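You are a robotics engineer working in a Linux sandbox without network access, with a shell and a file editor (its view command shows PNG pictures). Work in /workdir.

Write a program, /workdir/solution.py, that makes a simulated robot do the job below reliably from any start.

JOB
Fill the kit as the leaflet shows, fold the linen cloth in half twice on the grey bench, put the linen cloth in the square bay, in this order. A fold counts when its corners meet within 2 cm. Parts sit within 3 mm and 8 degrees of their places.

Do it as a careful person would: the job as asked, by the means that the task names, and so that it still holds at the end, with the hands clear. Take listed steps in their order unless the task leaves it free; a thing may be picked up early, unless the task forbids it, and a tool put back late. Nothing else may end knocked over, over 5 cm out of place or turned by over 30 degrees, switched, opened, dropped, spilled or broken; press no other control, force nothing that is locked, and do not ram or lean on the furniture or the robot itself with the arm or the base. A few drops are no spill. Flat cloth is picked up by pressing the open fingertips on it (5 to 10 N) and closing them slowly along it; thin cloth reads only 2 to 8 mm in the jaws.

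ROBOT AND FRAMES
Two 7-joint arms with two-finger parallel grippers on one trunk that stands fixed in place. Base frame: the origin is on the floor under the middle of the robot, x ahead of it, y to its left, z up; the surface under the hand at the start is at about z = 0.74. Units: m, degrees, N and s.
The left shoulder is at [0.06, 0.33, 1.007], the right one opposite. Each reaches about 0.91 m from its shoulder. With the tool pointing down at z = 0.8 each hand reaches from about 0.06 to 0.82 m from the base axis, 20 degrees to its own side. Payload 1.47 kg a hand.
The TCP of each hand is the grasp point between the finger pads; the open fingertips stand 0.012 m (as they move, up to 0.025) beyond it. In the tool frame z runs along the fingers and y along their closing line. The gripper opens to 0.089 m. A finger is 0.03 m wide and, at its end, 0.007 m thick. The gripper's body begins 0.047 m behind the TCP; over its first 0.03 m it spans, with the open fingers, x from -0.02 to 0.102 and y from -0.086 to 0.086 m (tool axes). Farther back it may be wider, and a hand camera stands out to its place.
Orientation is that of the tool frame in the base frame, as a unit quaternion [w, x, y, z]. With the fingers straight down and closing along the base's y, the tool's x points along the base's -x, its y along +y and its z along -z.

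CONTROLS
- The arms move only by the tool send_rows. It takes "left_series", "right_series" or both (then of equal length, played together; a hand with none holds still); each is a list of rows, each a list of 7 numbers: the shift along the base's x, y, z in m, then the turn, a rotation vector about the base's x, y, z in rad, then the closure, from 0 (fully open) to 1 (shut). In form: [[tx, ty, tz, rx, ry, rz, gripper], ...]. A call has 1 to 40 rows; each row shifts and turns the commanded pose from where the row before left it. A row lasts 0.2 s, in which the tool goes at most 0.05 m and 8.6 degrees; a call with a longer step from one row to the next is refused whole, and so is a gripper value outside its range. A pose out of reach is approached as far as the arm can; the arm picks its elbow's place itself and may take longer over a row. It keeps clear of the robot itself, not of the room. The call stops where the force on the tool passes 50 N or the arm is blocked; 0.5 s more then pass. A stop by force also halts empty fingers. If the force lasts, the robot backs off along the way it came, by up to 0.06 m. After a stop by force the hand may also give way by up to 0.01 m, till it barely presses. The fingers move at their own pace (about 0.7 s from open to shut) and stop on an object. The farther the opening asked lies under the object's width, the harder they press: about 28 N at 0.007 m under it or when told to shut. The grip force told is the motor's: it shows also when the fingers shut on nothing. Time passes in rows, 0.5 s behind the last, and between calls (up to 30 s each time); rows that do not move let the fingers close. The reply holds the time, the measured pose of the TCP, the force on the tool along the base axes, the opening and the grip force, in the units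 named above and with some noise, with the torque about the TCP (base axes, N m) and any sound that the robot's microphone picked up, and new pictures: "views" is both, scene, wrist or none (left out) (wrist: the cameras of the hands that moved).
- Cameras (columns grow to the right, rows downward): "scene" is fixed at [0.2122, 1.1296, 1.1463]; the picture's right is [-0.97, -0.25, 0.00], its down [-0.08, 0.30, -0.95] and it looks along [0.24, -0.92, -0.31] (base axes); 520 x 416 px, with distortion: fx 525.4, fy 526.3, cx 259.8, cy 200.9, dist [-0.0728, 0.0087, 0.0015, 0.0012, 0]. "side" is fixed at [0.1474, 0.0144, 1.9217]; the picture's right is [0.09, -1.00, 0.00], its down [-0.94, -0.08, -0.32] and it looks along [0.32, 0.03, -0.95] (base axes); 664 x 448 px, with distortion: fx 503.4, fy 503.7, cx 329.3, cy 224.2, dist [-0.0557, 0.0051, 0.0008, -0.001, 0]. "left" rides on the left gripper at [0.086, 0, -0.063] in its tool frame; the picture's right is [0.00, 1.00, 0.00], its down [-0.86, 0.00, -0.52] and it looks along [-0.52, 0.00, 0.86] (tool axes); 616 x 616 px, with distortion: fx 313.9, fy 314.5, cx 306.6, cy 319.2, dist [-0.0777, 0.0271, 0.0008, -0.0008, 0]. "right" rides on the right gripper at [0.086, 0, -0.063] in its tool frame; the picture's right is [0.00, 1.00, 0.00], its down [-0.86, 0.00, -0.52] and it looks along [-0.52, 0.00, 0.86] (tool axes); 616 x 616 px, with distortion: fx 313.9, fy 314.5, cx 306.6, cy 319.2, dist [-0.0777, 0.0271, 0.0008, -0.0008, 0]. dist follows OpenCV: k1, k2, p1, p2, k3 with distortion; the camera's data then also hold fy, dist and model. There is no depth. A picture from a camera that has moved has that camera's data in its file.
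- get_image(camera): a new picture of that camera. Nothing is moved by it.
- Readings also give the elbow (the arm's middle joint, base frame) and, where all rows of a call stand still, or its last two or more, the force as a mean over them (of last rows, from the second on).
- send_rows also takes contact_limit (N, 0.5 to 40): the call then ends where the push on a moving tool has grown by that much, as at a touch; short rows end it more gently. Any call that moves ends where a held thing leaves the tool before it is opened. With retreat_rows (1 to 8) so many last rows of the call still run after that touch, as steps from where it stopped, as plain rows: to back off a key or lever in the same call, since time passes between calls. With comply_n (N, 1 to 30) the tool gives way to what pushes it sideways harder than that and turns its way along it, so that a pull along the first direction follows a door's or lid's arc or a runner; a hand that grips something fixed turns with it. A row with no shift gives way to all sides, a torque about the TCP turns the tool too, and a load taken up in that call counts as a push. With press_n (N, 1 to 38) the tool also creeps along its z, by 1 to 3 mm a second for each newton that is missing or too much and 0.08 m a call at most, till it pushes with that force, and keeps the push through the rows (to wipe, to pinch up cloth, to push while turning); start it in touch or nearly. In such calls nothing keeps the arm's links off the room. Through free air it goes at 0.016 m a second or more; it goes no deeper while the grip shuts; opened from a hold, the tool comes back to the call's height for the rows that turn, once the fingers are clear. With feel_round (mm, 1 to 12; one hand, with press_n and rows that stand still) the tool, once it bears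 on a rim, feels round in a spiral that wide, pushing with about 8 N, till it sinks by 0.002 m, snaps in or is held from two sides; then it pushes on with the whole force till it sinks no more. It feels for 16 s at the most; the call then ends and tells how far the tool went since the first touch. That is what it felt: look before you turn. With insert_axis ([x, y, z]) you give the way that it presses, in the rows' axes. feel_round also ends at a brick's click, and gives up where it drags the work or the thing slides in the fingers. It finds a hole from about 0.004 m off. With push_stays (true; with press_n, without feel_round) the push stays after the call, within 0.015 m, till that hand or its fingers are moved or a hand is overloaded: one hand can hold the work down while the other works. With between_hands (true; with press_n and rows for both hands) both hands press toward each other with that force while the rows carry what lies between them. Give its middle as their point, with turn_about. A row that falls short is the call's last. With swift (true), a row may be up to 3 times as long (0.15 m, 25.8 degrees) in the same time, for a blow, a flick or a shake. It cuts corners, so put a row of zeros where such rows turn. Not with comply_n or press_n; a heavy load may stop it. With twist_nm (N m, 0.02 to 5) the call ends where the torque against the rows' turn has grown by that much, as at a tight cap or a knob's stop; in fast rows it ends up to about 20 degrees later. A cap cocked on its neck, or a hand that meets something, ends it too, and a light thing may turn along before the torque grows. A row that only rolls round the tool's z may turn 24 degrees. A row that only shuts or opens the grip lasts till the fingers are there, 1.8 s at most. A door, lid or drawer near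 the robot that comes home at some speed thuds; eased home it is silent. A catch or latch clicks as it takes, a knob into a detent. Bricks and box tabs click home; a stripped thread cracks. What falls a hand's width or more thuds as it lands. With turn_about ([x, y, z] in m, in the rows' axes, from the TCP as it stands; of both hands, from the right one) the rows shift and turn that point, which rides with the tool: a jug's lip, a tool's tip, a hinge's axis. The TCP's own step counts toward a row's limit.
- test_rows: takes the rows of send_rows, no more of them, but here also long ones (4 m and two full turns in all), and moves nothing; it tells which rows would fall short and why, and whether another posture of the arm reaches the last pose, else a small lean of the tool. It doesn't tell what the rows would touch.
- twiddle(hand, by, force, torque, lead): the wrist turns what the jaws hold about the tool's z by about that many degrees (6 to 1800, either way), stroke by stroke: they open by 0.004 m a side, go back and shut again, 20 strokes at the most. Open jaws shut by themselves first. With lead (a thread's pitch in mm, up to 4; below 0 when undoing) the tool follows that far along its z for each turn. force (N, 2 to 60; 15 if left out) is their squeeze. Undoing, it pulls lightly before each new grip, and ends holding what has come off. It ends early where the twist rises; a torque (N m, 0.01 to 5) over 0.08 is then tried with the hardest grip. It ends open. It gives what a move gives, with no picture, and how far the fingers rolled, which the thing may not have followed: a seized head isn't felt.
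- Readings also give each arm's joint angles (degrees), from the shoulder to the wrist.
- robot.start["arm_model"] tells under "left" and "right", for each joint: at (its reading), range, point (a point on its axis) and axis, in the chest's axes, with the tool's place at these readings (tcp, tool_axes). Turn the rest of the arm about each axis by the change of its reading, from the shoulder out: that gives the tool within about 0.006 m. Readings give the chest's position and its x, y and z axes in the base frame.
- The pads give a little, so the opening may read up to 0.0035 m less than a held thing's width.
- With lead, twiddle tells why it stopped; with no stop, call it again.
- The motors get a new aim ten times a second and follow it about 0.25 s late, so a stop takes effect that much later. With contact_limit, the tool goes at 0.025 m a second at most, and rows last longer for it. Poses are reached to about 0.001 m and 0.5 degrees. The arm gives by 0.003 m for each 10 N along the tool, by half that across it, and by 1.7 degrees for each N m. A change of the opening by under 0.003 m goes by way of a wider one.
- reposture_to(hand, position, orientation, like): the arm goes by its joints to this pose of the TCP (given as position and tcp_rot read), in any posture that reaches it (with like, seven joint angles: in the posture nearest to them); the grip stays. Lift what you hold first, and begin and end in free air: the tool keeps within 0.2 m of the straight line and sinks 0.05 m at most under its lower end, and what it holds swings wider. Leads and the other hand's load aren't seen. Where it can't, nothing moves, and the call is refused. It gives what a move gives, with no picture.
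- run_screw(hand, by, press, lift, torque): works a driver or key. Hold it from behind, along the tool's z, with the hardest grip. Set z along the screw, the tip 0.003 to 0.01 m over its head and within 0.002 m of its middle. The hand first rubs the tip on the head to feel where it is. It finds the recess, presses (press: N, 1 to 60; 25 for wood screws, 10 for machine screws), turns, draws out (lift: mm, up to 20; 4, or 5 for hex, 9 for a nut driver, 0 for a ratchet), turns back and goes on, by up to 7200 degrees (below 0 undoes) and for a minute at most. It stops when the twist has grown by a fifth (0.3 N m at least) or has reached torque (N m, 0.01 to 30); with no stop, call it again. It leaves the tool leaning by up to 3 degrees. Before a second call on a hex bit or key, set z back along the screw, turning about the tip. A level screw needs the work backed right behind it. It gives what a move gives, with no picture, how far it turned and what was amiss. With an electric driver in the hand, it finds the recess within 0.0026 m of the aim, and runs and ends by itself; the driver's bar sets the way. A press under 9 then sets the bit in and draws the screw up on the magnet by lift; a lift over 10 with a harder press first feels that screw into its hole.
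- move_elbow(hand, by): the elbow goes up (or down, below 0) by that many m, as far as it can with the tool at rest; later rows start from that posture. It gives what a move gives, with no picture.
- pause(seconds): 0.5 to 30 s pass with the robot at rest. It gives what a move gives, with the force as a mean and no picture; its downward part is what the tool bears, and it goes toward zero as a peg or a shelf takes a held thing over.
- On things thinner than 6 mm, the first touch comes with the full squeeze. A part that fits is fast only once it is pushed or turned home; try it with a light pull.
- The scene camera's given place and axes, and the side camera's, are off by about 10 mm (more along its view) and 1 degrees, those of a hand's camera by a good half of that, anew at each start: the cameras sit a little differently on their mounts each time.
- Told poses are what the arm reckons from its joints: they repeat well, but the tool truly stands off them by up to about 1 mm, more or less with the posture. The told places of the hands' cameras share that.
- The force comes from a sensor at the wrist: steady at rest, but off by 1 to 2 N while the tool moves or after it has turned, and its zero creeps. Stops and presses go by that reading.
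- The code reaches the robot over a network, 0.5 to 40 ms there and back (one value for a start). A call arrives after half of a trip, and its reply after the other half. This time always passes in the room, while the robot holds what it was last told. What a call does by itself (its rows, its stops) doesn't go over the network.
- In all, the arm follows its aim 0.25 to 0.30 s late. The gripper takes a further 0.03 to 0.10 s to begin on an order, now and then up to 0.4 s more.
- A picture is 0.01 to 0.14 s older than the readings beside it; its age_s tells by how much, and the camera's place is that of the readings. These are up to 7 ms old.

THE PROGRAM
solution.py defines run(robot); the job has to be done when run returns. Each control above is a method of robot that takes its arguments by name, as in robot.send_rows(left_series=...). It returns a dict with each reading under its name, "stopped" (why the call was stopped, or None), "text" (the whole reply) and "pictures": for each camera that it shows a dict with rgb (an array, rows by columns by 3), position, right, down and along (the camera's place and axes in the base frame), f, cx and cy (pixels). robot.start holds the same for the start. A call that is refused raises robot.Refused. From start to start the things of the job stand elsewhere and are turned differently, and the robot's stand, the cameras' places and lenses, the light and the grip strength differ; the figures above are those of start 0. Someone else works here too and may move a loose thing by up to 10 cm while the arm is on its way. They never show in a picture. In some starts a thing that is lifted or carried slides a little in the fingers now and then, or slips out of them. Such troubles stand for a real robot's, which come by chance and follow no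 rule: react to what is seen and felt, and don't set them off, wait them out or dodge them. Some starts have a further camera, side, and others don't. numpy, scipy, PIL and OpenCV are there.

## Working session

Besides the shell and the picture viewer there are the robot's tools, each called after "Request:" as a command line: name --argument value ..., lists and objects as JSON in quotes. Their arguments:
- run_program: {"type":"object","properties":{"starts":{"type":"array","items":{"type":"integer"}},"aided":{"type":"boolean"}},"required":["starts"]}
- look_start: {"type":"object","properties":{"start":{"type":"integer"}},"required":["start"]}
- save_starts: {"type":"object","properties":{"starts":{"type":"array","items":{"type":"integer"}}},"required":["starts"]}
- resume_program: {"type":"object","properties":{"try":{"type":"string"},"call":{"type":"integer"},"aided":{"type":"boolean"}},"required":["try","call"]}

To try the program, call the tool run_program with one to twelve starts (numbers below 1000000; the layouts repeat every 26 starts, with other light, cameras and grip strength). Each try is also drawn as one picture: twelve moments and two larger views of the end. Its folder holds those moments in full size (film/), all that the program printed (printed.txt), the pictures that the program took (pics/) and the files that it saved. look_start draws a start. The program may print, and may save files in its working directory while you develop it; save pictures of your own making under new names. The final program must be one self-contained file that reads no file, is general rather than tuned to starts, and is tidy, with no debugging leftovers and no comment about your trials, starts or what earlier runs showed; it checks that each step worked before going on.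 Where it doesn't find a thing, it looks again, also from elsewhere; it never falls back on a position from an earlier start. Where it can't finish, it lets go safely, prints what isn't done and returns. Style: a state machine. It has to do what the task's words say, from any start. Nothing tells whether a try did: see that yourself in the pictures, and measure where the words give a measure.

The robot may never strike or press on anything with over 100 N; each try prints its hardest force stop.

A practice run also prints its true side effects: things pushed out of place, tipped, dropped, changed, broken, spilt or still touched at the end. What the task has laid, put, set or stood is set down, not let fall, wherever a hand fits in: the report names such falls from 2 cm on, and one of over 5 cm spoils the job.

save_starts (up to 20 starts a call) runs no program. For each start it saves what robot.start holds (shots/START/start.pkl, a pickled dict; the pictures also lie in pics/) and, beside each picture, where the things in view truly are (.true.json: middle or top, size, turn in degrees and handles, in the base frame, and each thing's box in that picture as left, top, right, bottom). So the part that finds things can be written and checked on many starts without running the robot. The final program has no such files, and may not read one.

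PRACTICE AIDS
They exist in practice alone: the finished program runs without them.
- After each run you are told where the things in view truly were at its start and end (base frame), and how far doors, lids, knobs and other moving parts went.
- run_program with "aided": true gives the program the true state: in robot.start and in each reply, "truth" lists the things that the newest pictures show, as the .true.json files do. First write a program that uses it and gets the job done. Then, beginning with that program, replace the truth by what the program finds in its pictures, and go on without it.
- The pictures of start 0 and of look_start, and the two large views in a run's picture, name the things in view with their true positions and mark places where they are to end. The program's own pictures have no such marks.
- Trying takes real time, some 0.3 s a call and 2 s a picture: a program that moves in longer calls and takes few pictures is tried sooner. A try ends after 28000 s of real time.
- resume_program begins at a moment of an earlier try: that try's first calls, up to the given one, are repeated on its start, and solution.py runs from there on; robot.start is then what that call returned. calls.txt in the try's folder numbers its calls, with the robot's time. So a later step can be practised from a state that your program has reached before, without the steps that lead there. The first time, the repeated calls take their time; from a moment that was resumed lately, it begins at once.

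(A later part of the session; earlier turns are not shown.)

Request:
run_program --starts '[54,57,58,61,64,65,66,69,72,74,75,76]' --aided true

```text
start 54: the program ran to its end; ended at 1485 s after 652 calls; force stops 0; side effects: none; picture: runs/113_start54/film.png
truly, at the start (base frame, m): green gel jar middle [0.2, 0.454, 0.76], turned 131.0 degrees; blue gel jar middle [0.199, 0.259, 0.76], turned 169.0 degrees; pink gel jar middle [0.48, 0.487, 0.76], turned -24.0 degrees; purple gel jar middle [0.326, 0.443, 0.766], turned -90.0 degrees; beige gel jar middle [0.392, 0.505, 0.754], turned -85.0 degrees; ring mould middle [0.366, 0.33, 0.763], turned -70.0 degrees; mixing beaker middle [0.383, 0.424, 0.772], turned 169.0 degrees; gloss bottle middle [0.295, 0.376, 0.791], turned 142.0 degrees; yellow tint bottle middle [0.297, 0.496, 0.775], turned 105.0 degrees; red tint bottle middle [0.521, 0.418, 0.787], turned 25.0 degrees; small resin bottle middle [0.468, 0.34, 0.799], turned 2.0 degrees; linen cloth middle [0.431, -0.292, 0.754], its own corners [[0.472, -0.403, 0.741], [0.442, -0.321, 0.741], [0.407, -0.197, 0.741], [0.318, -0.243, 0.741]], 27% lying open; grey bench top [0.585, 0.205, 0.74], turned -90.0 degrees; square bay top [0.362, -0.006, 0.757], turned -90.0 degrees; class kit leaflet middle [0.644, 0.175, 0.885], turned -90.0 degrees; class kit middle [0.362, 0.077, 0.762], turned -90.0 degrees
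truly, at the end (base frame, m): green gel jar middle [0.334, 0.115, 0.774], turned -94.0 degrees; blue gel jar middle [0.389, 0.115, 0.774], turned 112.0 degrees; pink gel jar middle [0.334, 0.223, 0.774], turned -106.0 degrees; purple gel jar middle [0.388, 0.222, 0.774], turned -150.0 degrees; beige gel jar middle [0.334, 0.169, 0.774], turned -160.0 degrees; ring mould middle [0.28, 0.115, 0.771], turned -100.0 degrees; mixing beaker middle [0.281, 0.222, 0.78], turned 124.0 degrees; gloss bottle middle [0.389, 0.168, 0.799], turned 142.0 degrees; yellow tint bottle middle [0.443, 0.115, 0.795], turned 0.0 degrees; red tint bottle middle [0.442, 0.222, 0.795], turned -50.0 degrees; small resin bottle middle [0.443, 0.169, 0.807], turned -43.0 degrees; linen cloth middle [0.453, -0.424, 0.749], its own corners [[0.343, -0.459, 0.741], [0.562, -0.363, 0.754], [0.555, -0.338, 0.752], [0.382, -0.428, 0.744]], 35% lying open; grey bench top [0.585, 0.205, 0.74], turned -90.0 degrees; square bay top [0.361, -0.005, 0.757], turned -90.0 degrees; green t-shirt middle [0.609, 0.641, 0.775], its own corners (two of the hem, then the upper outer ends) [[0.529, 0.646, 0.742], [0.606, 0.664, 0.742], [0.627, 0.541, 0.741], [0.549, 0.713, 0.743]], the middle of its top edge [0.702, 0.588, 0.742], 18% lying open

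start 57: the program ran to its end; ended at 786 s after 418 calls; force stops 0; side effects: none; picture: runs/113_start57/film.png
truly, at the start (base frame, m): green gel jar middle [0.34, 0.569, 0.766], turned -100.0 degrees; blue gel jar middle [0.301, 0.469, 0.761], turned -118.0 degrees; pink gel jar middle [0.331, 0.402, 0.766], turned 57.0 degrees; purple gel jar middle [0.556, 0.465, 0.766], turned -104.0 degrees; beige gel jar middle [0.448, 0.637, 0.754], turned 119.0 degrees; ring mould middle [0.378, 0.632, 0.751], turned -176.0 degrees; mixing beaker middle [0.408, 0.515, 0.772], turned 124.0 degrees; gloss bottle middle [0.415, 0.438, 0.791], turned 23.0 degrees; yellow tint bottle middle [0.629, 0.548, 0.787], turned 125.0 degrees; red tint bottle middle [0.5, 0.454, 0.787], turned 28.0 degrees; small resin bottle middle [0.587, 0.398, 0.799], turned 164.0 degrees; linen cloth middle [0.475, -0.222, 0.756], its own corners [[0.547, -0.303, 0.741], [0.5, -0.211, 0.74], [0.399, -0.146, 0.741], [0.361, -0.242, 0.741]], 27% lying open; grey bench top [0.685, 0.305, 0.74], turned -90.0 degrees; square bay top [0.462, 0.094, 0.757], turned -90.0 degrees; class kit middle [0.462, 0.177, 0.762], turned -90.0 degrees; kit board middle [0.58, 0.275, 0.75], turned -90.0 degrees
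truly, at the end (base frame, m): green gel jar middle [0.435, 0.215, 0.774], turned -161.0 degrees; blue gel jar middle [0.49, 0.215, 0.774], turned 102.0 degrees; pink gel jar middle [0.436, 0.323, 0.774], turned -3.0 degrees; purple gel jar middle [0.49, 0.323, 0.774], turned -164.0 degrees; beige gel jar middle [0.435, 0.268, 0.774], turned 29.0 degrees; ring mould middle [0.381, 0.214, 0.771], turned 123.0 degrees; mixing beaker middle [0.382, 0.323, 0.78], turned 94.0 degrees; gloss bottle middle [0.489, 0.268, 0.799], turned 8.0 degrees; yellow tint bottle middle [0.544, 0.215, 0.795], turned 96.0 degrees; red tint bottle middle [0.544, 0.323, 0.795], turned -49.0 degrees; small resin bottle middle [0.544, 0.269, 0.807], turned 119.0 degrees; linen cloth middle [0.463, 0.1, 0.763], its own corners [[0.402, 0.036, 0.76], [0.401, 0.039, 0.758], [0.393, 0.048, 0.772], [0.398, 0.039, 0.764]], 23% lying open; square bay top [0.462, 0.095, 0.757], turned -90.0 degrees; class kit middle [0.462, 0.178, 0.762], turned -90.0 degrees; kit board middle [0.58, 0.275, 0.75], turned -90.0 degrees

start 58: the program ran to its end; ended at 1412 s after 674 calls; force stops 0; side effects: none; picture: runs/113_start58/film.png
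truly, at the start (base frame, m): green gel jar middle [0.402, 0.393, 0.766], turned -90.0 degrees; blue gel jar middle [0.441, 0.328, 0.766], turned -176.0 degrees; pink gel jar middle [0.576, 0.469, 0.754], turned 124.0 degrees; purple gel jar middle [0.703, 0.443, 0.754], turned -73.0 degrees; beige gel jar middle [0.501, 0.324, 0.766], turned -94.0 degrees; ring mould middle [0.547, 0.387, 0.763], turned -61.0 degrees; mixing beaker middle [0.648, 0.242, 0.772], turned 137.0 degrees; gloss bottle middle [0.396, 0.453, 0.779], turned 31.0 degrees; yellow tint bottle middle [0.351, 0.261, 0.775], turned 113.0 degrees; red tint bottle middle [0.504, 0.48, 0.775], turned -149.0 degrees; small resin bottle middle [0.456, 0.435, 0.787], turned -88.0 degrees; linen cloth middle [0.558, -0.254, 0.759], its own corners [[0.579, -0.368, 0.741], [0.579, -0.268, 0.741], [0.556, -0.18, 0.741], [0.468, -0.301, 0.741]], 30% lying open; grey bench top [0.735, 0.155, 0.74], turned -90.0 degrees; square bay top [0.512, -0.056, 0.757], turned -90.0 degrees; class kit middle [0.512, 0.027, 0.762], turned -90.0 degrees; kit board middle [0.63, 0.125, 0.75], turned -90.0 degrees
truly, at the end (base frame, m): green gel jar middle [0.485, 0.063, 0.774], turned -120.0 degrees; blue gel jar middle [0.538, 0.063, 0.774], turned 169.0 degrees; pink gel jar middle [0.485, 0.171, 0.774], turned 64.0 degrees; purple gel jar middle [0.539, 0.171, 0.774], turned -132.0 degrees; beige gel jar middle [0.485, 0.117, 0.774], turned -139.0 degrees; ring mould middle [0.431, 0.063, 0.771], turned -92.0 degrees; mixing beaker middle [0.431, 0.171, 0.78], turned 167.0 degrees; gloss bottle middle [0.539, 0.117, 0.799], turned -29.0 degrees; yellow tint bottle middle [0.593, 0.063, 0.795], turned 98.0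 degrees; red tint bottle middle [0.593, 0.171, 0.795], turned 136.0 degrees; small resin bottle middle [0.593, 0.117, 0.807], turned -148.0 degrees; linen cloth middle [0.535, -0.318, 0.743], its own corners [[0.394, -0.443, 0.749], [0.624, -0.449, 0.744], [0.622, -0.208, 0.742], [0.42, -0.171, 0.743]], 85% lying open; square bay top [0.512, -0.057, 0.757], turned -90.0 degrees; folded green t-shirt middle [0.5, 0.807, 0.771], turned -89.0 degrees

start 61: the program ran to its end; ended at 902 s after 472 calls; force stops 0; side effects: none; picture: runs/113_start61/film.png
truly, at the start (base frame, m): green gel jar middle [0.651, 0.492, 0.754], turned 44.0 degrees; blue gel jar middle [0.413, 0.466, 0.754], turned -13.0 degrees; pink gel jar middle [0.481, 0.483, 0.754], turned -7.0 degrees; purple gel jar middle [0.57, 0.443, 0.754], turned -101.0 degrees; beige gel jar middle [0.49, 0.396, 0.766], turned 14.0 degrees; ring mould middle [0.457, 0.261, 0.763], turned -83.0 degrees; mixing beaker middle [0.661, 0.248, 0.772], turned 88.0 degrees; gloss bottle middle [0.402, 0.246, 0.779], turned 158.0 degrees; yellow tint bottle middle [0.717, 0.451, 0.775], turned 44.0 degrees; red tint bottle middle [0.743, 0.387, 0.787], turned -98.0 degrees; small resin bottle middle [0.529, 0.298, 0.799], turned -138.0 degrees; linen cloth middle [0.578, -0.391, 0.759], its own corners [[0.606, -0.506, 0.741], [0.591, -0.412, 0.741], [0.562, -0.293, 0.741], [0.475, -0.424, 0.741]], 26% lying open; grey bench top [0.785, 0.155, 0.74], turned -90.0 degrees; square bay top [0.562, -0.056, 0.757], turned -90.0 degrees; class kit middle [0.562, 0.027, 0.762], turned -90.0 degrees; kit board middle [0.68, 0.125, 0.75], turned -90.0 degrees
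truly, at the end (base frame, m): green gel jar middle [0.535, 0.065, 0.774], turned 15.0 degrees; blue gel jar middle [0.589, 0.064, 0.774], turned -43.0 degrees; pink gel jar middle [0.535, 0.172, 0.774], turned -67.0 degrees; purple gel jar middle [0.589, 0.172, 0.774], turned -161.0 degrees; beige gel jar middle [0.534, 0.118, 0.774], turned -46.0 degrees; ring mould middle [0.481, 0.064, 0.771], turned -98.0 degrees; mixing beaker middle [0.481, 0.172, 0.78], turned 58.0 degrees; gloss bottle middle [0.589, 0.119, 0.799], turned 173.0 degrees; yellow tint bottle middle [0.643, 0.065, 0.795], turned 30.0 degrees; red tint bottle middle [0.643, 0.172, 0.795], turned -159.0 degrees; small resin bottle middle [0.643, 0.118, 0.807], turned 177.0 degrees; linen cloth middle [0.556, -0.05, 0.761], its own corners [[0.494, -0.118, 0.764], [0.493, -0.119, 0.758], [0.488, -0.099, 0.772], [0.496, -0.118, 0.764]], 26% lying open; square bay top [0.562, -0.055, 0.757], turned -90.0 degrees

start 64: the program ran to its end; ended at 829 s after 441 calls; force stops 0; side effects: none; picture: runs/113_start64/film.png
truly, at the start (base frame, m): green gel jar middle [0.352, 0.586, 0.754], turned -76.0 degrees; blue gel jar middle [0.418, 0.545, 0.754], turned -21.0 degrees; pink gel jar middle [0.565, 0.361, 0.766], turned -106.0 degrees; purple gel jar middle [0.513, 0.475, 0.766], turned -46.0 degrees; beige gel jar middle [0.3, 0.512, 0.76], turned 10.0 degrees; ring mould middle [0.469, 0.345, 0.763], turned -86.0 degrees; mixing beaker middle [0.421, 0.436, 0.772], turned 59.0 degrees; gloss bottle middle [0.35, 0.359, 0.791], turned 64.0 degrees; yellow tint bottle middle [0.612, 0.478, 0.787], turned 55.0 degrees; red tint bottle middle [0.639, 0.57, 0.751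], turned 175.0 degrees; small resin bottle middle [0.537, 0.574, 0.787], turned 170.0 degrees; linen cloth middle [0.513, -0.274, 0.754], its own corners [[0.564, -0.354, 0.741], [0.525, -0.271, 0.74], [0.44, -0.201, 0.743], [0.397, -0.287, 0.741]], 27% lying open; grey bench top [0.685, 0.255, 0.74], turned -90.0 degrees; square bay top [0.462, 0.044, 0.757], turned -90.0 degrees; class kit middle [0.462, 0.127, 0.762], turned -90.0 degrees; kit board middle [0.58, 0.225, 0.75], turned -90.0 degrees
truly, at the end (base frame, m): green gel jar middle [0.434, 0.165, 0.774], turned -136.0 degrees; blue gel jar middle [0.489, 0.165, 0.774], turned -67.0 degrees; pink gel jar middle [0.435, 0.273, 0.774], turned -151.0 degrees; purple gel jar middle [0.488, 0.273, 0.774], turned -107.0 degrees; beige gel jar middle [0.435, 0.219, 0.774], turned -154.0 degrees; ring mould middle [0.38, 0.165, 0.771], turned -175.0 degrees; mixing beaker middle [0.38, 0.273, 0.78], turned 28.0 degrees; gloss bottle middle [0.489, 0.219, 0.799], turned 64.0 degrees; yellow tint bottle middle [0.543, 0.165, 0.795], turned 29.0 degrees; red tint bottle middle [0.543, 0.273, 0.795], turned 57.0 degrees; small resin bottle middle [0.543, 0.219, 0.807], turned 95.0 degrees; linen cloth middle [0.459, 0.05, 0.762], its own corners [[0.394, -0.017, 0.758], [0.396, -0.013, 0.759], [0.396, -0.017, 0.76], [0.393, 0.001, 0.769]], 24% lying open; grey bench top [0.685, 0.255, 0.74], turned -90.0 degrees; square bay top [0.462, 0.045, 0.757], turned -90.0 degrees

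start 65: the program ran to its end; ended at 1265 s after 628 calls; force stops 0; side effects: none; picture: runs/113_start65/film.png
truly, at the start (base frame, m): green gel jar middle [0.377, 0.491, 0.766], turned 99.0 degrees; blue gel jar middle [0.403, 0.395, 0.766], turned -74.0 degrees; pink gel jar middle [0.655, 0.421, 0.766], turned 144.0 degrees; purple gel jar middle [0.451, 0.529, 0.766], turned -169.0 degrees; beige gel jar middle [0.587, 0.594, 0.754], turned 71.0 degrees; ring mould middle [0.476, 0.405, 0.763], turned -90.0 degrees; mixing beaker middle [0.492, 0.609, 0.76], turned 0.0 degrees; gloss bottle middle [0.528, 0.446, 0.791], turned -163.0 degrees; yellow tint bottle middle [0.508, 0.55, 0.787], turned -113.0 degrees; red tint bottle middle [0.655, 0.531, 0.787], turned -177.0 degrees; small resin bottle middle [0.721, 0.568, 0.799], turned 125.0 degrees; linen cloth middle [0.491, -0.214, 0.755], its own corners [[0.57, -0.287, 0.741], [0.511, -0.222, 0.741], [0.418, -0.149, 0.741], [0.383, -0.253, 0.741]], 27% lying open; grey bench top [0.735, 0.305, 0.74], turned -90.0 degrees; square bay top [0.512, 0.094, 0.757], turned -90.0 degrees; class kit middle [0.512, 0.177, 0.762], turned -90.0 degrees
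truly, at the end (base frame, m): green gel jar middle [0.486, 0.215, 0.774], turned 54.0 degrees; blue gel jar middle [0.539, 0.215, 0.774], turned -104.0 degrees; pink gel jar middle [0.486, 0.322, 0.774], turned 39.0 degrees; purple gel jar middle [0.539, 0.322, 0.774], turned 116.0 degrees; beige gel jar middle [0.485, 0.268, 0.774], turned 86.0 degrees; ring mould middle [0.431, 0.214, 0.771], turned -120.0 degrees; mixing beaker middle [0.432, 0.322, 0.78], turned -31.0 degrees; gloss bottle middle [0.539, 0.269, 0.799], turned -178.0 degrees; yellow tint bottle middle [0.593, 0.215, 0.795], turned 173.0 degrees; red tint bottle middle [0.594, 0.323, 0.795], turned 109.0 degrees; small resin bottle middle [0.594, 0.269, 0.807], turned 65.0 degrees; linen cloth middle [0.511, 0.109, 0.763], its own corners [[0.444, 0.052, 0.761], [0.446, 0.048, 0.761], [0.441, 0.054, 0.769], [0.446, 0.05, 0.762]], 22% lying open; grey bench top [0.735, 0.305, 0.74], turned -90.0 degrees; square bay top [0.512, 0.095, 0.757], turned -90.0 degrees; class kit middle [0.512, 0.178, 0.762], turned -90.0 degrees

start 66: the program ran to its end; ended at 762 s after 414 calls; force stops 0; side effects: none; picture: runs/113_start66/film.png
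truly, at the start (base frame, m): green gel jar middle [0.531, 0.543, 0.754], turned -54.0 degrees; blue gel jar middle [0.389, 0.517, 0.754], turned 92.0 degrees; pink gel jar middle [0.334, 0.497, 0.754], turned 137.0 degrees; purple gel jar middle [0.462, 0.513, 0.754], turned 108.0 degrees; beige gel jar middle [0.363, 0.364, 0.766], turned 149.0 degrees; ring mould middle [0.426, 0.305, 0.763], turned -90.0 degrees; mixing beaker middle [0.582, 0.513, 0.757], turned -175.0 degrees; gloss bottle middle [0.614, 0.402, 0.791], turned 150.0 degrees; yellow tint bottle middle [0.574, 0.328, 0.787], turned 153.0 degrees; red tint bottle middle [0.41, 0.432, 0.787], turned 145.0 degrees; small resin bottle middle [0.333, 0.308, 0.799], turned 41.0 degrees; linen cloth middle [0.489, -0.232, 0.756], its own corners [[0.504, -0.355, 0.741], [0.498, -0.263, 0.741], [0.471, -0.141, 0.741], [0.373, -0.204, 0.741]], 28% lying open; grey bench top [0.685, 0.205, 0.74], turned -90.0 degrees; square bay top [0.462, -0.006, 0.757], turned -90.0 degrees; class kit middle [0.462, 0.077, 0.762], turned -90.0 degrees; kit board middle [0.58, 0.175, 0.75], turned -90.0 degrees
truly, at the end (base frame, m): green gel jar middle [0.435, 0.115, 0.774], turned -69.0 degrees; blue gel jar middle [0.489, 0.114, 0.774], turned 47.0 degrees; pink gel jar middle [0.436, 0.222, 0.774], turned 62.0 degrees; purple gel jar middle [0.49, 0.222, 0.774], turned 33.0 degrees; beige gel jar middle [0.436, 0.169, 0.774], turned 103.0 degrees; ring mould middle [0.381, 0.115, 0.771], turned -120.0 degrees; mixing beaker middle [0.381, 0.223, 0.78], turned -110.0 degrees; gloss bottle middle [0.49, 0.168, 0.799], turned 135.0 degrees; yellow tint bottle middle [0.543, 0.115, 0.795], turned 123.0 degrees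; red tint bottle middle [0.544, 0.223, 0.795], turned 70.0 degrees; small resin bottle middle [0.544, 0.168, 0.807], turned -4.0 degrees; linen cloth middle [0.464, -0.018, 0.763], its own corners [[0.402, -0.093, 0.759], [0.405, -0.087, 0.76], [0.407, -0.091, 0.76], [0.402, -0.062, 0.769]], 26% lying open; square bay top [0.462, -0.005, 0.757], turned -90.0 degrees

start 69: the program ran to its end; ended at 678 s after 390 calls; force stops 0; side effects: none; picture: runs/113_start69/film.png
truly, at the start (base frame, m): green gel jar middle [0.443, 0.581, 0.754], turned -90.0 degrees; blue gel jar middle [0.551, 0.427, 0.766], turned -108.0 degrees; pink gel jar middle [0.429, 0.441, 0.766], turned 88.0 degrees; purple gel jar middle [0.668, 0.34, 0.766], turned 169.0 degrees; beige gel jar middle [0.761, 0.518, 0.766], turned 49.0 degrees; ring mould middle [0.432, 0.502, 0.763], turned 59.0 degrees; mixing beaker middle [0.572, 0.555, 0.757], turned -178.0 degrees; gloss bottle middle [0.553, 0.352, 0.791], turned -72.0 degrees; yellow tint bottle middle [0.501, 0.554, 0.775], turned -23.0 degrees; red tint bottle middle [0.715, 0.399, 0.787], turned 1.0 degrees; small resin bottle middle [0.599, 0.348, 0.799], turned 15.0 degrees; linen cloth middle [0.546, -0.233, 0.757], its own corners [[0.595, -0.332, 0.741], [0.562, -0.252, 0.741], [0.511, -0.146, 0.741], [0.434, -0.201, 0.741]], 25% lying open; grey bench top [0.785, 0.255, 0.74], turned -90.0 degrees; square bay top [0.562, 0.044, 0.757], turned -90.0 degrees; class kit middle [0.562, 0.127, 0.762], turned -90.0 degrees; kit board middle [0.68, 0.225, 0.75], turned -90.0 degrees
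truly, at the end (base frame, m): green gel jar middle [0.443, 0.581, 0.754], turned -90.0 degrees; blue gel jar middle [0.588, 0.164, 0.774], turned -153.0 degrees; pink gel jar middle [0.429, 0.441, 0.766], turned 88.0 degrees; purple gel jar middle [0.668, 0.34, 0.766], turned 169.0 degrees; beige gel jar middle [0.761, 0.518, 0.766], turned 49.0 degrees; ring mould middle [0.432, 0.502, 0.763], turned 59.0 degrees; mixing beaker middle [0.572, 0.555, 0.757], turned -178.0 degrees; gloss bottle middle [0.589, 0.219, 0.799], turned -72.0 degrees; yellow tint bottle middle [0.643, 0.165, 0.795], turned -64.0 degrees; red tint bottle middle [0.642, 0.273, 0.795], turned -104.0 degrees; small resin bottle middle [0.642, 0.218, 0.807], turned -31.0 degrees; linen cloth middle [0.546, -0.233, 0.757], its own corners [[0.595, -0.332, 0.741], [0.562, -0.252, 0.741], [0.511, -0.146, 0.741], [0.434, -0.201, 0.741]], 25% lying open; grey bench top [0.785, 0.255, 0.74], turned -90.0 degrees; square bay top [0.562, 0.044, 0.757], turned -90.0 degrees; class kit middle [0.562, 0.127, 0.762], turned -90.0 degrees; kit board middle [0.68, 0.225, 0.75], turned -90.0 degrees

start 72: the program ran to its end; ended at 1155 s after 605 calls; force stops 0; side effects: none; picture: runs/113_start72/film.png
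truly, at the start (base frame, m): green gel jar middle [0.672, 0.328, 0.766], turned -170.0 degrees; blue gel jar middle [0.75, 0.467, 0.766], turned 137.0 degrees; pink gel jar middle [0.525, 0.335, 0.766], turned -100.0 degrees; purple gel jar middle [0.399, 0.236, 0.76], turned -97.0 degrees; beige gel jar middle [0.662, 0.504, 0.754], turned -92.0 degrees; ring mould middle [0.519, 0.455, 0.763], turned 24.0 degrees; mixing beaker middle [0.54, 0.516, 0.76], turned 86.0 degrees; gloss bottle middle [0.605, 0.498, 0.779], turned -93.0 degrees; yellow tint bottle middle [0.422, 0.393, 0.787], turned 67.0 degrees; red tint bottle middle [0.555, 0.393, 0.787], turned 137.0 degrees; small resin bottle middle [0.616, 0.298, 0.799], turned 125.0 degrees; linen cloth middle [0.539, -0.259, 0.757], its own corners [[0.555, -0.372, 0.741], [0.56, -0.269, 0.741], [0.524, -0.175, 0.741], [0.425, -0.219, 0.741]], 27% lying open; grey bench top [0.785, 0.205, 0.74], turned -90.0 degrees; square bay top [0.562, -0.006, 0.757], turned -90.0 degrees; class kit middle [0.562, 0.077, 0.762], turned -90.0 degrees
truly, at the end (base frame, m): green gel jar middle [0.535, 0.114, 0.774], turned 174.0 degrees; blue gel jar middle [0.589, 0.114, 0.774], turned 107.0 degrees; pink gel jar middle [0.535, 0.223, 0.774], turned -145.0 degrees; purple gel jar middle [0.589, 0.223, 0.774], turned 54.0 degrees; beige gel jar middle [0.535, 0.168, 0.774], turned -152.0 degrees; ring mould middle [0.482, 0.114, 0.771], turned -36.0 degrees; mixing beaker middle [0.481, 0.222, 0.78], turned 57.0 degrees; gloss bottle middle [0.59, 0.168, 0.799], turned -109.0 degrees; yellow tint bottle middle [0.644, 0.115, 0.795], turned -148.0 degrees; red tint bottle middle [0.643, 0.222, 0.795], turned 62.0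 degrees; small resin bottle middle [0.643, 0.168, 0.807], turned 80.0 degrees; linen cloth middle [0.559, 0.004, 0.763], its own corners [[0.495, -0.053, 0.761], [0.495, -0.05, 0.761], [0.493, -0.053, 0.762], [0.496, -0.062, 0.76]], 22% lying open; grey bench top [0.785, 0.205, 0.74], turned -90.0 degrees; square bay top [0.562, -0.005, 0.757], turned -90.0 degrees

start 74: the program ran to its end; ended at 724 s after 419 calls; force stops 0; side effects: none; picture: runs/113_start74/film.png
truly, at the start (base frame, m): green gel jar middle [0.453, 0.238, 0.766], turned -127.0 degrees; blue gel jar middle [0.39, 0.237, 0.766], turned -49.0 degrees; pink gel jar middle [0.541, 0.388, 0.754], turned -39.0 degrees; purple gel jar middle [0.476, 0.293, 0.766], turned -90.0 degrees; beige gel jar middle [0.464, 0.349, 0.754], turned -52.0 degrees; ring mould middle [0.596, 0.295, 0.763], turned 129.0 degrees; mixing beaker middle [0.396, 0.378, 0.76], turned 101.0 degrees; gloss bottle middle [0.715, 0.283, 0.791], turned -176.0 degrees; yellow tint bottle middle [0.417, 0.153, 0.787], turned -138.0 degrees; red tint bottle middle [0.66, 0.291, 0.787], turned -157.0 degrees; small resin bottle middle [0.352, 0.326, 0.787], turned -110.0 degrees; linen cloth middle [0.533, -0.406, 0.756], its own corners [[0.617, -0.468, 0.741], [0.558, -0.398, 0.741], [0.45, -0.349, 0.741], [0.417, -0.462, 0.741]], 30% lying open; grey bench top [0.735, 0.055, 0.74], turned -90.0 degrees; square bay top [0.512, -0.156, 0.757], turned -90.0 degrees; class kit middle [0.512, -0.073, 0.762], turned -90.0 degrees; kit board middle [0.63, 0.025, 0.75], turned -90.0 degrees
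truly, at the end (base frame, m): green gel jar middle [0.485, -0.037, 0.774], turned -126.0 degrees; blue gel jar middle [0.539, -0.037, 0.774], turned -49.0 degrees; pink gel jar middle [0.485, 0.071, 0.774], turned -84.0 degrees; purple gel jar middle [0.539, 0.071, 0.774], turned -168.0 degrees; beige gel jar middle [0.485, 0.018, 0.774], turned -99.0 degrees; ring mould middle [0.431, -0.037, 0.771], turned 143.0 degrees; mixing beaker middle [0.431, 0.071, 0.78], turned 55.0 degrees; gloss bottle middle [0.538, 0.017, 0.799], turned 95.0 degrees; yellow tint bottle middle [0.593, -0.036, 0.795], turned 132.0 degrees; red tint bottle middle [0.593, 0.071, 0.795], turned 135.0 degrees; small resin bottle middle [0.593, 0.017, 0.807], turned -155.0 degrees; linen cloth middle [0.533, -0.406, 0.756], its own corners [[0.617, -0.468, 0.741], [0.558, -0.398, 0.741], [0.45, -0.349, 0.741], [0.417, -0.462, 0.741]], 30% lying open; grey bench top [0.735, 0.055, 0.74], turned -90.0 degrees; square bay top [0.512, -0.156, 0.757], turned -90.0 degrees; class kit middle [0.512, -0.073, 0.762], turned -90.0 degrees; kit board middle [0.63, 0.025, 0.75], turned -90.0 degrees

start 75: the program ran to its end; ended at 1012 s after 499 calls; force stops 0; side effects: none; picture: runs/113_start75/film.png
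truly, at the start (base frame, m): green gel jar middle [0.278, 0.51, 0.754], turned -160.0 degrees; blue gel jar middle [0.218, 0.509, 0.754], turned -81.0 degrees; pink gel jar middle [0.35, 0.517, 0.754], turned 175.0 degrees; purple gel jar middle [0.481, 0.406, 0.766], turned 143.0 degrees; beige gel jar middle [0.415, 0.363, 0.766], turned -2.0 degrees; ring mould middle [0.228, 0.325, 0.763], turned 42.0 degrees; mixing beaker middle [0.37, 0.456, 0.772], turned -16.0 degrees; gloss bottle middle [0.255, 0.403, 0.791], turned -8.0 degrees; yellow tint bottle middle [0.531, 0.486, 0.775], turned 155.0 degrees; red tint bottle middle [0.518, 0.291, 0.787], turned 85.0 degrees; small resin bottle middle [0.447, 0.3, 0.799], turned 0.0 degrees; linen cloth middle [0.395, -0.286, 0.755], its own corners [[0.428, -0.405, 0.741], [0.409, -0.312, 0.74], [0.375, -0.195, 0.741], [0.277, -0.253, 0.741]], 27% lying open; grey bench top [0.585, 0.205, 0.74], turned -90.0 degrees; square bay top [0.362, -0.006, 0.757], turned -90.0 degrees; class kit middle [0.362, 0.077, 0.762], turned -90.0 degrees; folded green t-shirt middle [0.349, 0.857, 0.771], turned -89.0 degrees
truly, at the end (base frame, m): green gel jar middle [0.335, 0.115, 0.774], turned 139.0 degrees; blue gel jar middle [0.389, 0.115, 0.774], turned -96.0 degrees; pink gel jar middle [0.335, 0.223, 0.774], turned 70.0 degrees; purple gel jar middle [0.389, 0.223, 0.774], turned 84.0 degrees; beige gel jar middle [0.334, 0.169, 0.774], turned -47.0 degrees; ring mould middle [0.281, 0.114, 0.771], turned 28.0 degrees; mixing beaker middle [0.281, 0.223, 0.78], turned -61.0 degrees; gloss bottle middle [0.389, 0.169, 0.799], turned -8.0 degrees; yellow tint bottle middle [0.443, 0.115, 0.795], turned 106.0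 degrees; red tint bottle middle [0.443, 0.223, 0.795], turned 86.0 degrees; small resin bottle middle [0.443, 0.169, 0.807], turned -54.0 degrees; linen cloth middle [0.358, 0.0, 0.762], its own corners [[0.294, -0.067, 0.762], [0.296, -0.065, 0.758], [0.286, -0.048, 0.766], [0.292, -0.057, 0.763]], 26% lying open; grey bench top [0.585, 0.205, 0.74], turned -90.0 degrees; square bay top [0.362, -0.005, 0.757], turned -90.0 degrees; green t-shirt middle [0.609, 0.641, 0.775], its own corners (two of the hem, then the upper outer ends) [[0.529, 0.646, 0.742], [0.606, 0.665, 0.742], [0.626, 0.542, 0.741], [0.549, 0.713, 0.743]], the middle of its top edge [0.702, 0.589, 0.742], 18% lying open

start 76: the program ran to its end; ended at 1416 s after 673 calls; force stops 0; side effects: none; picture: runs/113_start76/film.png
truly, at the start (base frame, m): green gel jar middle [0.374, 0.458, 0.754], turned -81.0 degrees; blue gel jar middle [0.437, 0.47, 0.754], turned -135.0 degrees; pink gel jar middle [0.652, 0.25, 0.766], turned -22.0 degrees; purple gel jar middle [0.684, 0.372, 0.766], turned -4.0 degrees; beige gel jar middle [0.35, 0.2, 0.76], turned 80.0 degrees; ring mould middle [0.527, 0.267, 0.763], turned 109.0 degrees; mixing beaker middle [0.61, 0.467, 0.757], turned -7.0 degrees; gloss bottle middle [0.629, 0.379, 0.791], turned 171.0 degrees; yellow tint bottle middle [0.353, 0.363, 0.775], turned -29.0 degrees; red tint bottle middle [0.408, 0.28, 0.787], turned 52.0 degrees; small resin bottle middle [0.697, 0.451, 0.787], turned -162.0 degrees; linen cloth middle [0.574, -0.331, 0.76], its own corners [[0.648, -0.403, 0.741], [0.593, -0.336, 0.741], [0.523, -0.261, 0.741], [0.467, -0.365, 0.741]], 25% lying open; grey bench top [0.735, 0.155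, 0.74], turned -90.0 degrees; square bay top [0.512, -0.056, 0.757], turned -90.0 degrees; class kit middle [0.512, 0.027, 0.762], turned -90.0 degrees; kit board middle [0.63, 0.125, 0.75], turned -90.0 degrees
truly, at the end (base frame, m): green gel jar middle [0.485, 0.065, 0.774], turned -126.0 degrees; blue gel jar middle [0.539, 0.065, 0.774], turned -164.0 degrees; pink gel jar middle [0.485, 0.173, 0.774], turned -7.0 degrees; purple gel jar middle [0.539, 0.173, 0.774], turned 26.0 degrees; beige gel jar middle [0.485, 0.119, 0.774], turned 10.0 degrees; ring mould middle [0.43, 0.065, 0.771], turned 121.0 degrees; mixing beaker middle [0.432, 0.173, 0.78], turned -29.0 degrees; gloss bottle middle [0.539, 0.119, 0.799], turned 171.0 degrees; yellow tint bottle middle [0.593, 0.065, 0.795], turned -59.0 degrees; red tint bottle middle [0.593, 0.173, 0.795], turned 4.0 degrees; small resin bottle middle [0.593, 0.119, 0.807], turned 137.0 degrees; linen cloth middle [0.49, -0.326, 0.743], its own corners [[0.429, -0.388, 0.748], [0.431, -0.389, 0.753], [0.434, -0.396, 0.755], [0.433, -0.392, 0.755]], 27% lying open; grey bench top [0.735, 0.155, 0.74], turned -90.0 degrees; square bay top [0.512, -0.055, 0.757], turned -90.0 degrees; folded green t-shirt middle [0.499, 0.807, 0.771], turned -89.0 degrees
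```

```bash
cd /workdir && W=130 ./st 113 | grep -v -e "^   c" -e "^   span" -e "^   [0-9]" -e "fold_twice$" -e "fold_once$" -e "check_kit$"
```

```text
== 113_start54
  ! 293.0 ['the left tool went since the first touch: [0.0006, 0.0049, -0.0089]']
  KIT True xy 1.1 z 0.5 tilt 0
  a0.26 123x229 f0.68
456 open_cloth
   try c3:22 c0:26 
  a0.92 264x273 f0.93
550 open_cloth
   try c2:24 c1:23 
  a0.91 256x280 f0.92
637 open_cloth
   try c3:29 c0:24 
  a0.95 271x276 f0.93
718 open_cloth
   try c3:24 c2:26 
  a0.90 263x271 f0.91
802 open_cloth
   try c3:19 c0:23 
  a0.86 262x260 f0.93
887 open_cloth
   try c3:25 c2:21 
  a0.83 259x268 f0.87
973 open_cloth
   try c3:26 c0:23 
  a0.77 261x236 f0.91
1058 open_cloth
   try c0:25 c1:19 none
   try c3:35 c2:31 
  a0.66 221x254 f0.86
1140 open_cloth
1140 drape_cloth
  a0.43 330x155 f0.61
1194 open_cloth
   try c0:64 c1:90 none
  a0.43 323x154 f0.64
1220 open_cloth
   try c0:82 c1:86 none
  a0.44 329x154 f0.63
1247 open_cloth
1247 drape_cloth
  a0.46 352x128 f0.74
1306 open_cloth
   try c1:46 c0:23 
OPEN_CLOTH: the cloth is taut between the hands
1347 recover_cloth
  a0.28 220x145 f0.64
1376 open_cloth
1376 drape_cloth
  a0.40 339x127 f0.68
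1436 open_cloth
1436 drape_cloth
1482 give_up
Not done: the first fold, the second fold, the cloth in the bay
END 1485 elbow-wall 196
== 113_start57
  ! 90.0 ['the left tool went since the first touch: [-0.0009, 0.0006, -0.0103]']
  ! 292.2 ['the left tool went since the first touch: [-0.0004, -0.0011, -0.0103]']
  ! 354.0 ['the left tool went since the first touch: [0.001, -0.0018, -0.0115]']
  KIT True xy 1.1 z 0.5 tilt 0
  a0.26 207x151 f0.61
421 open_cloth
   try c3:20 c0:26 
  a0.81 261x279 f0.81
499 open_cloth
   try c2:24 c1:23 
  a1.00 275x279 f0.95 0321 skew 7 true 4 z 9,11,13,1
  a0.44 140x244 f0.93 STRIP 01 al -6 bk -6 23 al 8 bk 1 z 11,0,45,44
   bite 2.0 at -22,-170 dir -88 len 254
  a0.27 140x142 f0.98 PACKET S15 b 1,-5,3,0 s -1,-1,2,1 z 2,0,12,8
698 smooth_cloth
  a0.27 140x142 f0.98 PACKET S12 b 2,-4,3,-1 s -2,-1,1,2 z 1,0,9,6
722 stow_cloth
  bay True 170,134 -96,-63 74,71 FINAL S19 b 5,2,-8,2 s -3,-2,6,1 z 3,1,15,7 at -65,-55
  bay True 168,128 -95,-63 73,65 FINAL S19 b 5,2,-8,2 s -3,-2,6,1 z 3,1,15,7 at -65,-55
  KIT True xy 1.1 z 0.5 tilt 0
END 786 elbow-wall 131
== 113_start58
  ! 142.1 ['the left tool went since the first touch: [-0.0014, 0.0004, -0.0102]']
  ! 199.4 ['the left tool went since the first touch: [-0.0011, 0.0002, -0.0107]']
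  KIT True xy 1.1 z 0.5 tilt 0
  a0.27 186x151 f0.70
414 open_cloth
   try c3:23 c1:38 
  a0.45 150x276 f0.79 STRIP 01 al -37 bk 65 23 al -142 bk -29 z 0,0,0,1
509 open_cloth
   try c3:29 c0:27 
   jaw 0.0 2.0 z0.77
OPEN_CLOTH: the cloth is not in the fingers
534 recover_cloth
  a0.46 153x282 f0.78 STRIP 01 al -36 bk 56 23 al -141 bk -25 z 0,0,0,2
556 open_cloth
   try c3:24 c0:25 
   jaw 0.0 8.4 z0.77
OPEN_CLOTH: the cloth is not in the fingers
580 recover_cloth
  a0.47 155x280 f0.79 STRIP 01 al -32 bk 53 23 al -137 bk -32 z 9,0,0,2
602 open_cloth
   try c3:25 c0:30 
   jaw 0.0 2.0 z0.77
OPEN_CLOTH: the cloth is not in the fingers
  a0.47 157x280 f0.78 STRIP 01 al -36 bk 50 23 al -136 bk -33 z 7,0,0,5
657 open_cloth
   try c3:23 c0:26 
   jaw 0.0 2.0 z0.77
OPEN_CLOTH: the cloth is not in the fingers
  a0.47 157x282 f0.77 STRIP 01 al -35 bk 46 23 al -138 bk -34 z 7,0,0,3
707 open_cloth
   try c3:23 c0:26 
   jaw 0.0 2.0 z0.77
OPEN_CLOTH: the cloth is not in the fingers
  a0.47 157x279 f0.78 STRIP 01 al -36 bk 48 23 al -133 bk -35 z 3,0,0,5
758 open_cloth
   try c3:24 c0:25 
   jaw 0.0 2.0 z0.77
OPEN_CLOTH: the cloth is not in the fingers
  a0.48 158x280 f0.78 STRIP 01 al -37 bk 50 23 al -133 bk -34 z 1,0,0,5
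802 open_cloth
   try c3:23 c0:25 
   jaw 0.9 2.0 z0.77
OPEN_CLOTH: the cloth is not in the fingers
  a0.47 156x279 f0.79 STRIP 01 al -42 bk 53 23 al -132 bk -33 z 0,0,0,5
846 open_cloth
   try c3:24 c0:25 
   jaw 0.9 2.0 z1.07
OPEN_CLOTH: the cloth is not in the fingers
  a0.41 133x278 f0.81 STRIP 01 al 11 bk 11 23 al -45 bk -88 z 43,0,1,33
929 open_cloth
   try c3:37 c1:35 
  a0.85 253x274 f0.89
1011 open_cloth
   try c2:27 c1:24 
  a0.90 257x277 f0.92
1087 open_cloth
   try c0:24 c1:22 
  a0.89 267x263 f0.93
1169 open_cloth
   try c3:23 c0:17 none
   try c2:19 c1:18 
  a0.80 254x256 f0.90
1258 open_cloth
   try c3:23 c0:14 
  a0.90 258x266 f0.95
1338 open_cloth
   try c2:25 c1:20 
1410 give_up
Not done: the first fold, the second fold, the cloth in the bay
END 1412 elbow-wall 242
== 113_start61
SIGHT_LEFT: the kit does not show
  KIT True xy 1.1 z 0.5 tilt 0
  a0.22 204x153 f0.51
400 open_cloth
   try c3:23 c0:26 none
  a0.23 127x235 f0.56
428 open_cloth
   try c3:23 c0:25 
   jaw 0.0 1.6 z0.77
OPEN_CLOTH: the cloth is not in the fingers
455 recover_cloth
  a0.24 221x141 f0.57
476 open_cloth
   try c3:23 c0:27 
  a0.99 278x275 f0.95
576 open_cloth
   try c2:26 c1:23 
  a1.00 276x279 f0.94 0321 skew 19 true 15 z 5,13,9,0
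666 square_cloth
  a1.02 280x278 f0.95 0321 skew 5 true 3 z 5,13,8,0
  a0.44 146x242 f0.91 STRIP 01 al -1 bk -2 23 al 12 bk 0 z 8,0,44,39
   bite 2.0 at -23,-170 dir -89 len 252
  a0.26 139x142 f0.97 PACKET S28 b 2,1,2,-6 s 3,4,-3,-3 z 6,0,27,19
813 smooth_cloth
  a0.26 139x142 f0.97 PACKET S15 b -1,-1,2,1 s 1,1,-2,-1 z 5,0,14,5
838 stow_cloth
  bay True 162,151 -93,-74 69,77 FINAL S25 b 5,6,-14,5 s -1,0,5,-3 z 7,1,15,7 at -68,-59
  bay True 162,151 -93,-74 69,77 FINAL S25 b 5,6,-14,5 s -1,0,5,-3 z 7,1,15,7 at -68,-59
  KIT True xy 1.1 z 0.5 tilt 0
END 902 elbow-wall 240
== 113_start64
PICK_PART: no way to grip the red tint bottle
129 recover_part red tint bottle
  ! 421.7 ['the left tool went since the first touch: [-0.0012, -0.0022, 0.0]']
  KIT True xy 1.5 z 0.5 tilt 0
  a0.26 182x151 f0.68
487 open_cloth
   try c3:20 c0:23 
  a0.99 272x279 f0.95 1230 skew -15 true -15 z 0,0,7,17
569 square_cloth
  a0.95 271x276 f0.93 1230 skew 3 true 2 z 0,0,3,14
  a0.43 142x235 f0.93 STRIP 01 al 0 bk 1 23 al -4 bk 3 z 5,5,46,34
   bite 1.9 at -45,-170 dir -89 len 245
  a0.26 143x140 f0.95 PACKET S13 b -1,-1,5,-2 s 0,-1,1,-1 z 0,1,1,12
741 smooth_cloth
  a0.26 141x140 f0.96 PACKET S11 b -2,-1,4,-2 s 0,-1,0,2 z 0,0,1,10
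766 stow_cloth
  bay True 149,134 -78,-64 71,70 FINAL S21 b 6,1,6,-12 s 1,-1,-1,2 z 1,2,3,12 at -68,-57
  bay True 149,140 -78,-64 71,76 FINAL S21 b 6,1,6,-12 s 1,-1,-1,2 z 1,2,3,12 at -68,-57
  KIT True xy 1.1 z 0.5 tilt 0
END 829 elbow-wall 156
== 113_start65
  ! 136.5 ['the left tool went since the first touch: [-0.0024, 0.0025, -0.0118]']
  KIT True xy 1.5 z 0.5 tilt 0
  a0.27 211x143 f0.64
427 open_cloth
   try c3:19 c0:17 
  a1.00 273x276 f0.97 1230 skew -9 true -13 z 0,0,0,14
511 square_cloth
  a0.98 273x275 f0.95 1230 skew 9 true 8 z 2,0,0,14
  a0.44 142x242 f0.93 STRIP 01 al 3 bk 0 23 al -2 bk -1 z 0,6,40,40
   bite 2.0 at -27,-170 dir -89 len 251
  a0.26 141x140 f0.98 PACKET S16 b -3,1,2,1 s -2,-2,2,2 z 0,5,12,15
660 smooth_cloth
  a0.29 148x168 f0.86 PACKET S34 b -2,3,5,-6 s -13,-14,8,19 z 0,2,1,7
686 open_cloth
   try c3:114 c0:120 
  a0.36 244x162 f0.67
762 open_cloth
762 drape_cloth
  a0.42 281x138 f0.79
813 open_cloth
   try c1:22 c2:11 
  a0.58 269x229 f0.69
896 open_cloth
   try c3:25 c0:74 
  a0.60 244x266 f0.67
985 open_cloth
   try c2:23 c1:22 
  a0.99 270x279 f0.96 0321 skew 8 true 6 z 3,7,22,1
  a0.45 142x249 f0.92 STRIP 01 al -3 bk 1 23 al 12 bk 3 z 13,11,35,37
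   bite 2.0 at -37,-170 dir -86 len 255
  a0.27 141x141 f0.98 PACKET S17 b -2,-3,4,0 s 0,2,1,-3 z 7,3,18,13
1176 smooth_cloth
  a0.27 141x141 f0.98 PACKET S11 b -1,-4,4,2 s 0,1,2,-3 z 1,1,8,4
1201 stow_cloth
  bay True 163,125 -90,-50 73,75 FINAL S11 b -1,3,-3,1 s 0,-2,3,-2 z 4,4,12,5 at -68,-43
  bay True 166,136 -93,-50 73,86 FINAL S11 b -1,3,-3,1 s 0,-2,3,-2 z 4,4,12,5 at -68,-43
  KIT True xy 1.1 z 0.5 tilt 0
END 1265 elbow-wall 117
== 113_start66
  ! 142.9 ['the left tool went since the first touch: [-0.0006, 0.0008, -0.01]']
  ! 382.1 ['the left tool went since the first touch: [-0.0029, 0.0019, -0.0111]']
  KIT True xy 1.8 z 0.5 tilt 0
  a0.27 130x225 f0.67
433 open_cloth
   try c3:22 c0:23 
  a0.99 275x278 f0.94 1230 skew -12 true -13 z 9,0,0,15
519 square_cloth
  a0.97 272x272 f0.96 1230 skew 5 true 5 z 10,0,0,14
  a0.43 142x235 f0.93 STRIP 01 al -1 bk 4 23 al -2 bk 1 z 1,2,34,28
   bite 2.0 at -27,-170 dir -89 len 246
  a0.26 140x142 f0.96 PACKET S18 b -4,-4,5,4 s 3,-1,0,-3 z 0,1,3,15
672 smooth_cloth
  a0.26 140x143 f0.96 PACKET S15 b -4,-5,4,4 s 3,-1,0,-2 z 0,1,1,12
698 stow_cloth
  bay True 153,155 -75,-93 78,62 FINAL S33 b 10,4,8,-21 s 2,-1,-3,2 z 2,3,3,12 at -59,-76
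  bay True 153,154 -75,-92 78,62 FINAL S33 b 10,4,8,-21 s 2,-1,-3,2 z 2,3,3,12 at -59,-76
  KIT True xy 1.1 z 0.5 tilt 0
END 762 elbow-wall 223
== 113_start69
SIGHT_RIGHT: the kit does not show
  ! 141.5 ['the left tool went since the first touch: [0.0006, 0.0001, -0.0001]']
678 give_up purple gel jar
Not done: the purple gel jar in its pocket, the green gel jar in its pocket, the beige gel jar in its pocket, the pink gel jar in 
END 678 elbow-wall 
== 113_start72
  ! 80.5 ['stopped in row 16 (left hand): the held thing left the tool; the commanded pose is now the measured one']
PUT_PART: stopped in row 16 (left hand): the held thing left the tool; the commanded pose is now the measured one
80 recover_part yellow tint bottle
INSPECT_PART: the yellow tint bottle is not where it was
111 recover_part yellow tint bottle
INSPECT_PART: the yellow tint bottle is not where it was
INSPECT_PART: the yellow tint bottle is not where it was
INSPECT_PART: the yellow tint bottle is not where it was
INSPECT_PART: the yellow tint bottle is not where it was
INSPECT_PART: the yellow tint bottle is not where it was
INSPECT_PART: the yellow tint bottle is not where it was
INSPECT_PART: the yellow tint bottle is not where it was
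  ! 373.5 ['the left tool went since the first touch: [-0.0007, 0.0003, -0.0003]']
PUT_PART: the yellow tint bottle did not come down to its place
  ! 476.2 ['the left tool went since the first touch: [-0.0018, 0.0006, -0.0106]']
  KIT True xy 1.8 z 0.5 tilt 0
  a0.25 119x210 f0.73
767 open_cloth
   try c3:21 c0:26 
  a0.79 277x239 f0.87
848 open_cloth
   try c2:23 c3:26 
  a1.00 275x274 f0.97 0123 skew 10 true 6 z 0,0,0,10
  a0.44 142x241 f0.94 STRIP 03 al -2 bk -2 12 al -6 bk 0 z 7,40,44,7
   bite 1.9 at -26,-170 dir -88 len 251
  a0.26 137x143 f0.98 PACKET S4 b 1,-2,2,0 s -1,0,0,1 z 4,5,6,4
1066 smooth_cloth
  a0.26 139x142 f0.97 PACKET S4 b 1,-2,2,0 s -1,-1,1,1 z 2,3,3,2
1091 stow_cloth
  bay True 137,111 -76,-57 61,54 FINAL S12 b -2,-4,-2,8 s 0,0,2,-1 z 4,4,5,3 at -67,-48
  bay True 139,115 -76,-57 63,58 FINAL S12 b -2,-4,-2,8 s 0,0,2,-1 z 4,4,5,3 at -67,-48
  KIT True xy 1.1 z 0.5 tilt 0
END 1155 elbow-wall 213
== 113_start74
  ! 139.2 ['stopped in row 12 (left hand): the held thing left the tool; the commanded pose is now the measured one']
PUT_PART: stopped in row 12 (left hand): the held thing left the tool; the commanded pose is now the measured one
139 recover_part red tint bottle
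  ! 323.3 ['the left tool went since the first touch: [-0.0008, 0.001, -0.0107]']
INSPECT_PART: the beige gel jar is not where it was
337 recover_part beige gel jar
PICK_PART: the fingers missed the ring mould
457 recover_part ring mould
  KIT False xy 1.1 z 0.5 tilt 0
  KIT False xy 1.1 z 0.5 tilt 0
  KIT False xy 1.1 z 0.5 tilt 0
  KIT False xy 1.1 z 0.5 tilt 0
  KIT False xy 1.1 z 0.5 tilt 0
  KIT False xy 1.1 z 0.5 tilt 0
  KIT False xy 1.1 z 0.5 tilt 0
  KIT False xy 1.1 z 0.5 tilt 0
724 give_up
Not done: the first fold, the second fold, the cloth in the bay
END 724 elbow-wall 
== 113_start75
  ! 130.0 ['the left tool went since the first touch: [-0.0019, -0.0053, -0.0022]']
PUT_PART: the small resin bottle did not come down to its place
130 recover_part small resin bottle
  ! 146.8 ['the left tool went since the first touch: [0.0038, -0.0035, -0.0072]']
PUT_PART: the small resin bottle did not come down to its place
147 recover_part small resin bottle
  ! 420.9 ['the left tool went since the first touch: [-0.0002, -0.0001, -0.0109]']
  KIT True xy 1.1 z 0.5 tilt 0
  a0.25 123x219 f0.67
488 open_cloth
   try c3:21 c0:25 
  a0.87 265x271 f0.88
580 open_cloth
   try c3:23 c2:26 
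  a0.90 261x276 f0.92
672 open_cloth
   try c3:22 c0:25 
  a0.98 279x274 f0.93 2103 skew 23 true 20 z 18,0,2,6
762 square_cloth
  a0.97 282x271 f0.92 2103 skew 27 true 27 z 13,0,1,6
  a0.42 139x239 f0.93 STRIP 01 al -10 bk -4 23 al 15 bk -2 z 15,0,38,38
   bite 2.0 at -2,-170 dir -85 len 250
  a0.27 140x144 f0.96 PACKET S12 b 6,-6,3,-3 s 0,0,0,1 z 0,0,7,4
923 smooth_cloth
  a0.27 140x144 f0.97 PACKET S12 b 6,-6,4,-3 s -1,-1,0,1 z 0,0,4,4
948 stow_cloth
  bay True 166,145 -94,-66 72,79 FINAL S21 b 8,6,-11,-2 s -2,-4,6,0 z 5,1,9,6 at -70,-54
  bay True 166,144 -94,-66 72,78 FINAL S21 b 8,6,-11,-2 s -2,-4,6,0 z 5,1,9,6 at -70,-54
  KIT True xy 1.1 z 0.5 tilt 0
END 1012 elbow-wall 155
== 113_start76
  ! 91.8 ['the left tool went since the first touch: [-0.0024, -0.0015, -0.0118]']
  ! 150.1 ['the left tool went since the first touch: [-0.0032, -0.0007, -0.0119]']
  ! 239.9 ['the left tool went since the first touch: [-0.0017, 0.0, -0.0103]']
PICK_PART: the fingers missed the ring mould
352 recover_part ring mould
  ! 426.2 ['stopped in row 19 (left hand): the held thing left the tool; the commanded pose is now the measured one']
PUT_PART: stopped in row 19 (left hand): the held thing left the tool; the commanded pose is now the measured one
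426 recover_part mixing beaker
  KIT True xy 1.1 z 0.5 tilt 0
  a0.22 204x129 f0.62
526 open_cloth
   try c3:20 c0:15 
  a1.01 280x281 f0.94 1230 skew -9 true -13 z 0,0,0,14
615 square_cloth
  a0.97 271x278 f0.94 1230 skew 8 true 3 z 0,0,0,14
  a0.44 144x249 f0.90 STRIP 01 al 1 bk 3 23 al 2 bk 1 z 4,4,40,38
   bite 2.0 at -40,-170 dir -84 len 252
  a0.26 142x139 f0.96 PACKET S13 b -1,1,2,-2 s 2,1,0,-3 z 3,4,12,15
771 smooth_cloth
  a0.28 148x152 f0.91 PACKET S21 b -3,-2,2,3 s -7,-8,10,5 z 0,1,9,15
797 open_cloth
   try c0:110 c1:122 
  a0.76 259x270 f0.79
877 open_cloth
877 drape_cloth
  a0.78 276x274 f0.75
935 open_cloth
   try c2:33 c1:25 
  a1.01 279x277 f0.96 0321 skew 13 true 4 z 6,0,13,2
1036 square_cloth
  a1.01 274x277 f0.97 0321 skew 6 true -0 z 6,0,9,2
  a0.47 146x260 f0.90 STRIP 01 al -35 bk 0 23 al 24 bk -54 z 4,0,18,25
1149 open_cloth
   try c3:38 c1:21 none
  a0.51 176x258 f0.83
1177 open_cloth
   try c3:23 c0:21 
  a1.01 277x278 f0.96 1230 skew -2 true -11 z 9,10,0,14
1266 square_cloth
  a0.99 276x275 f0.95 1230 skew 10 true 2 z 9,10,0,14
  a0.44 145x242 f0.90 STRIP 01 al 1 bk 7 23 al 1 bk -3 z 7,14,33,32
   bite 2.4 at -24,-170 dir -88 len 250
1414 give_up
Not done: the cloth in the bay
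END 1416 elbow-wall 236
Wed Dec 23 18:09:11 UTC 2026
```

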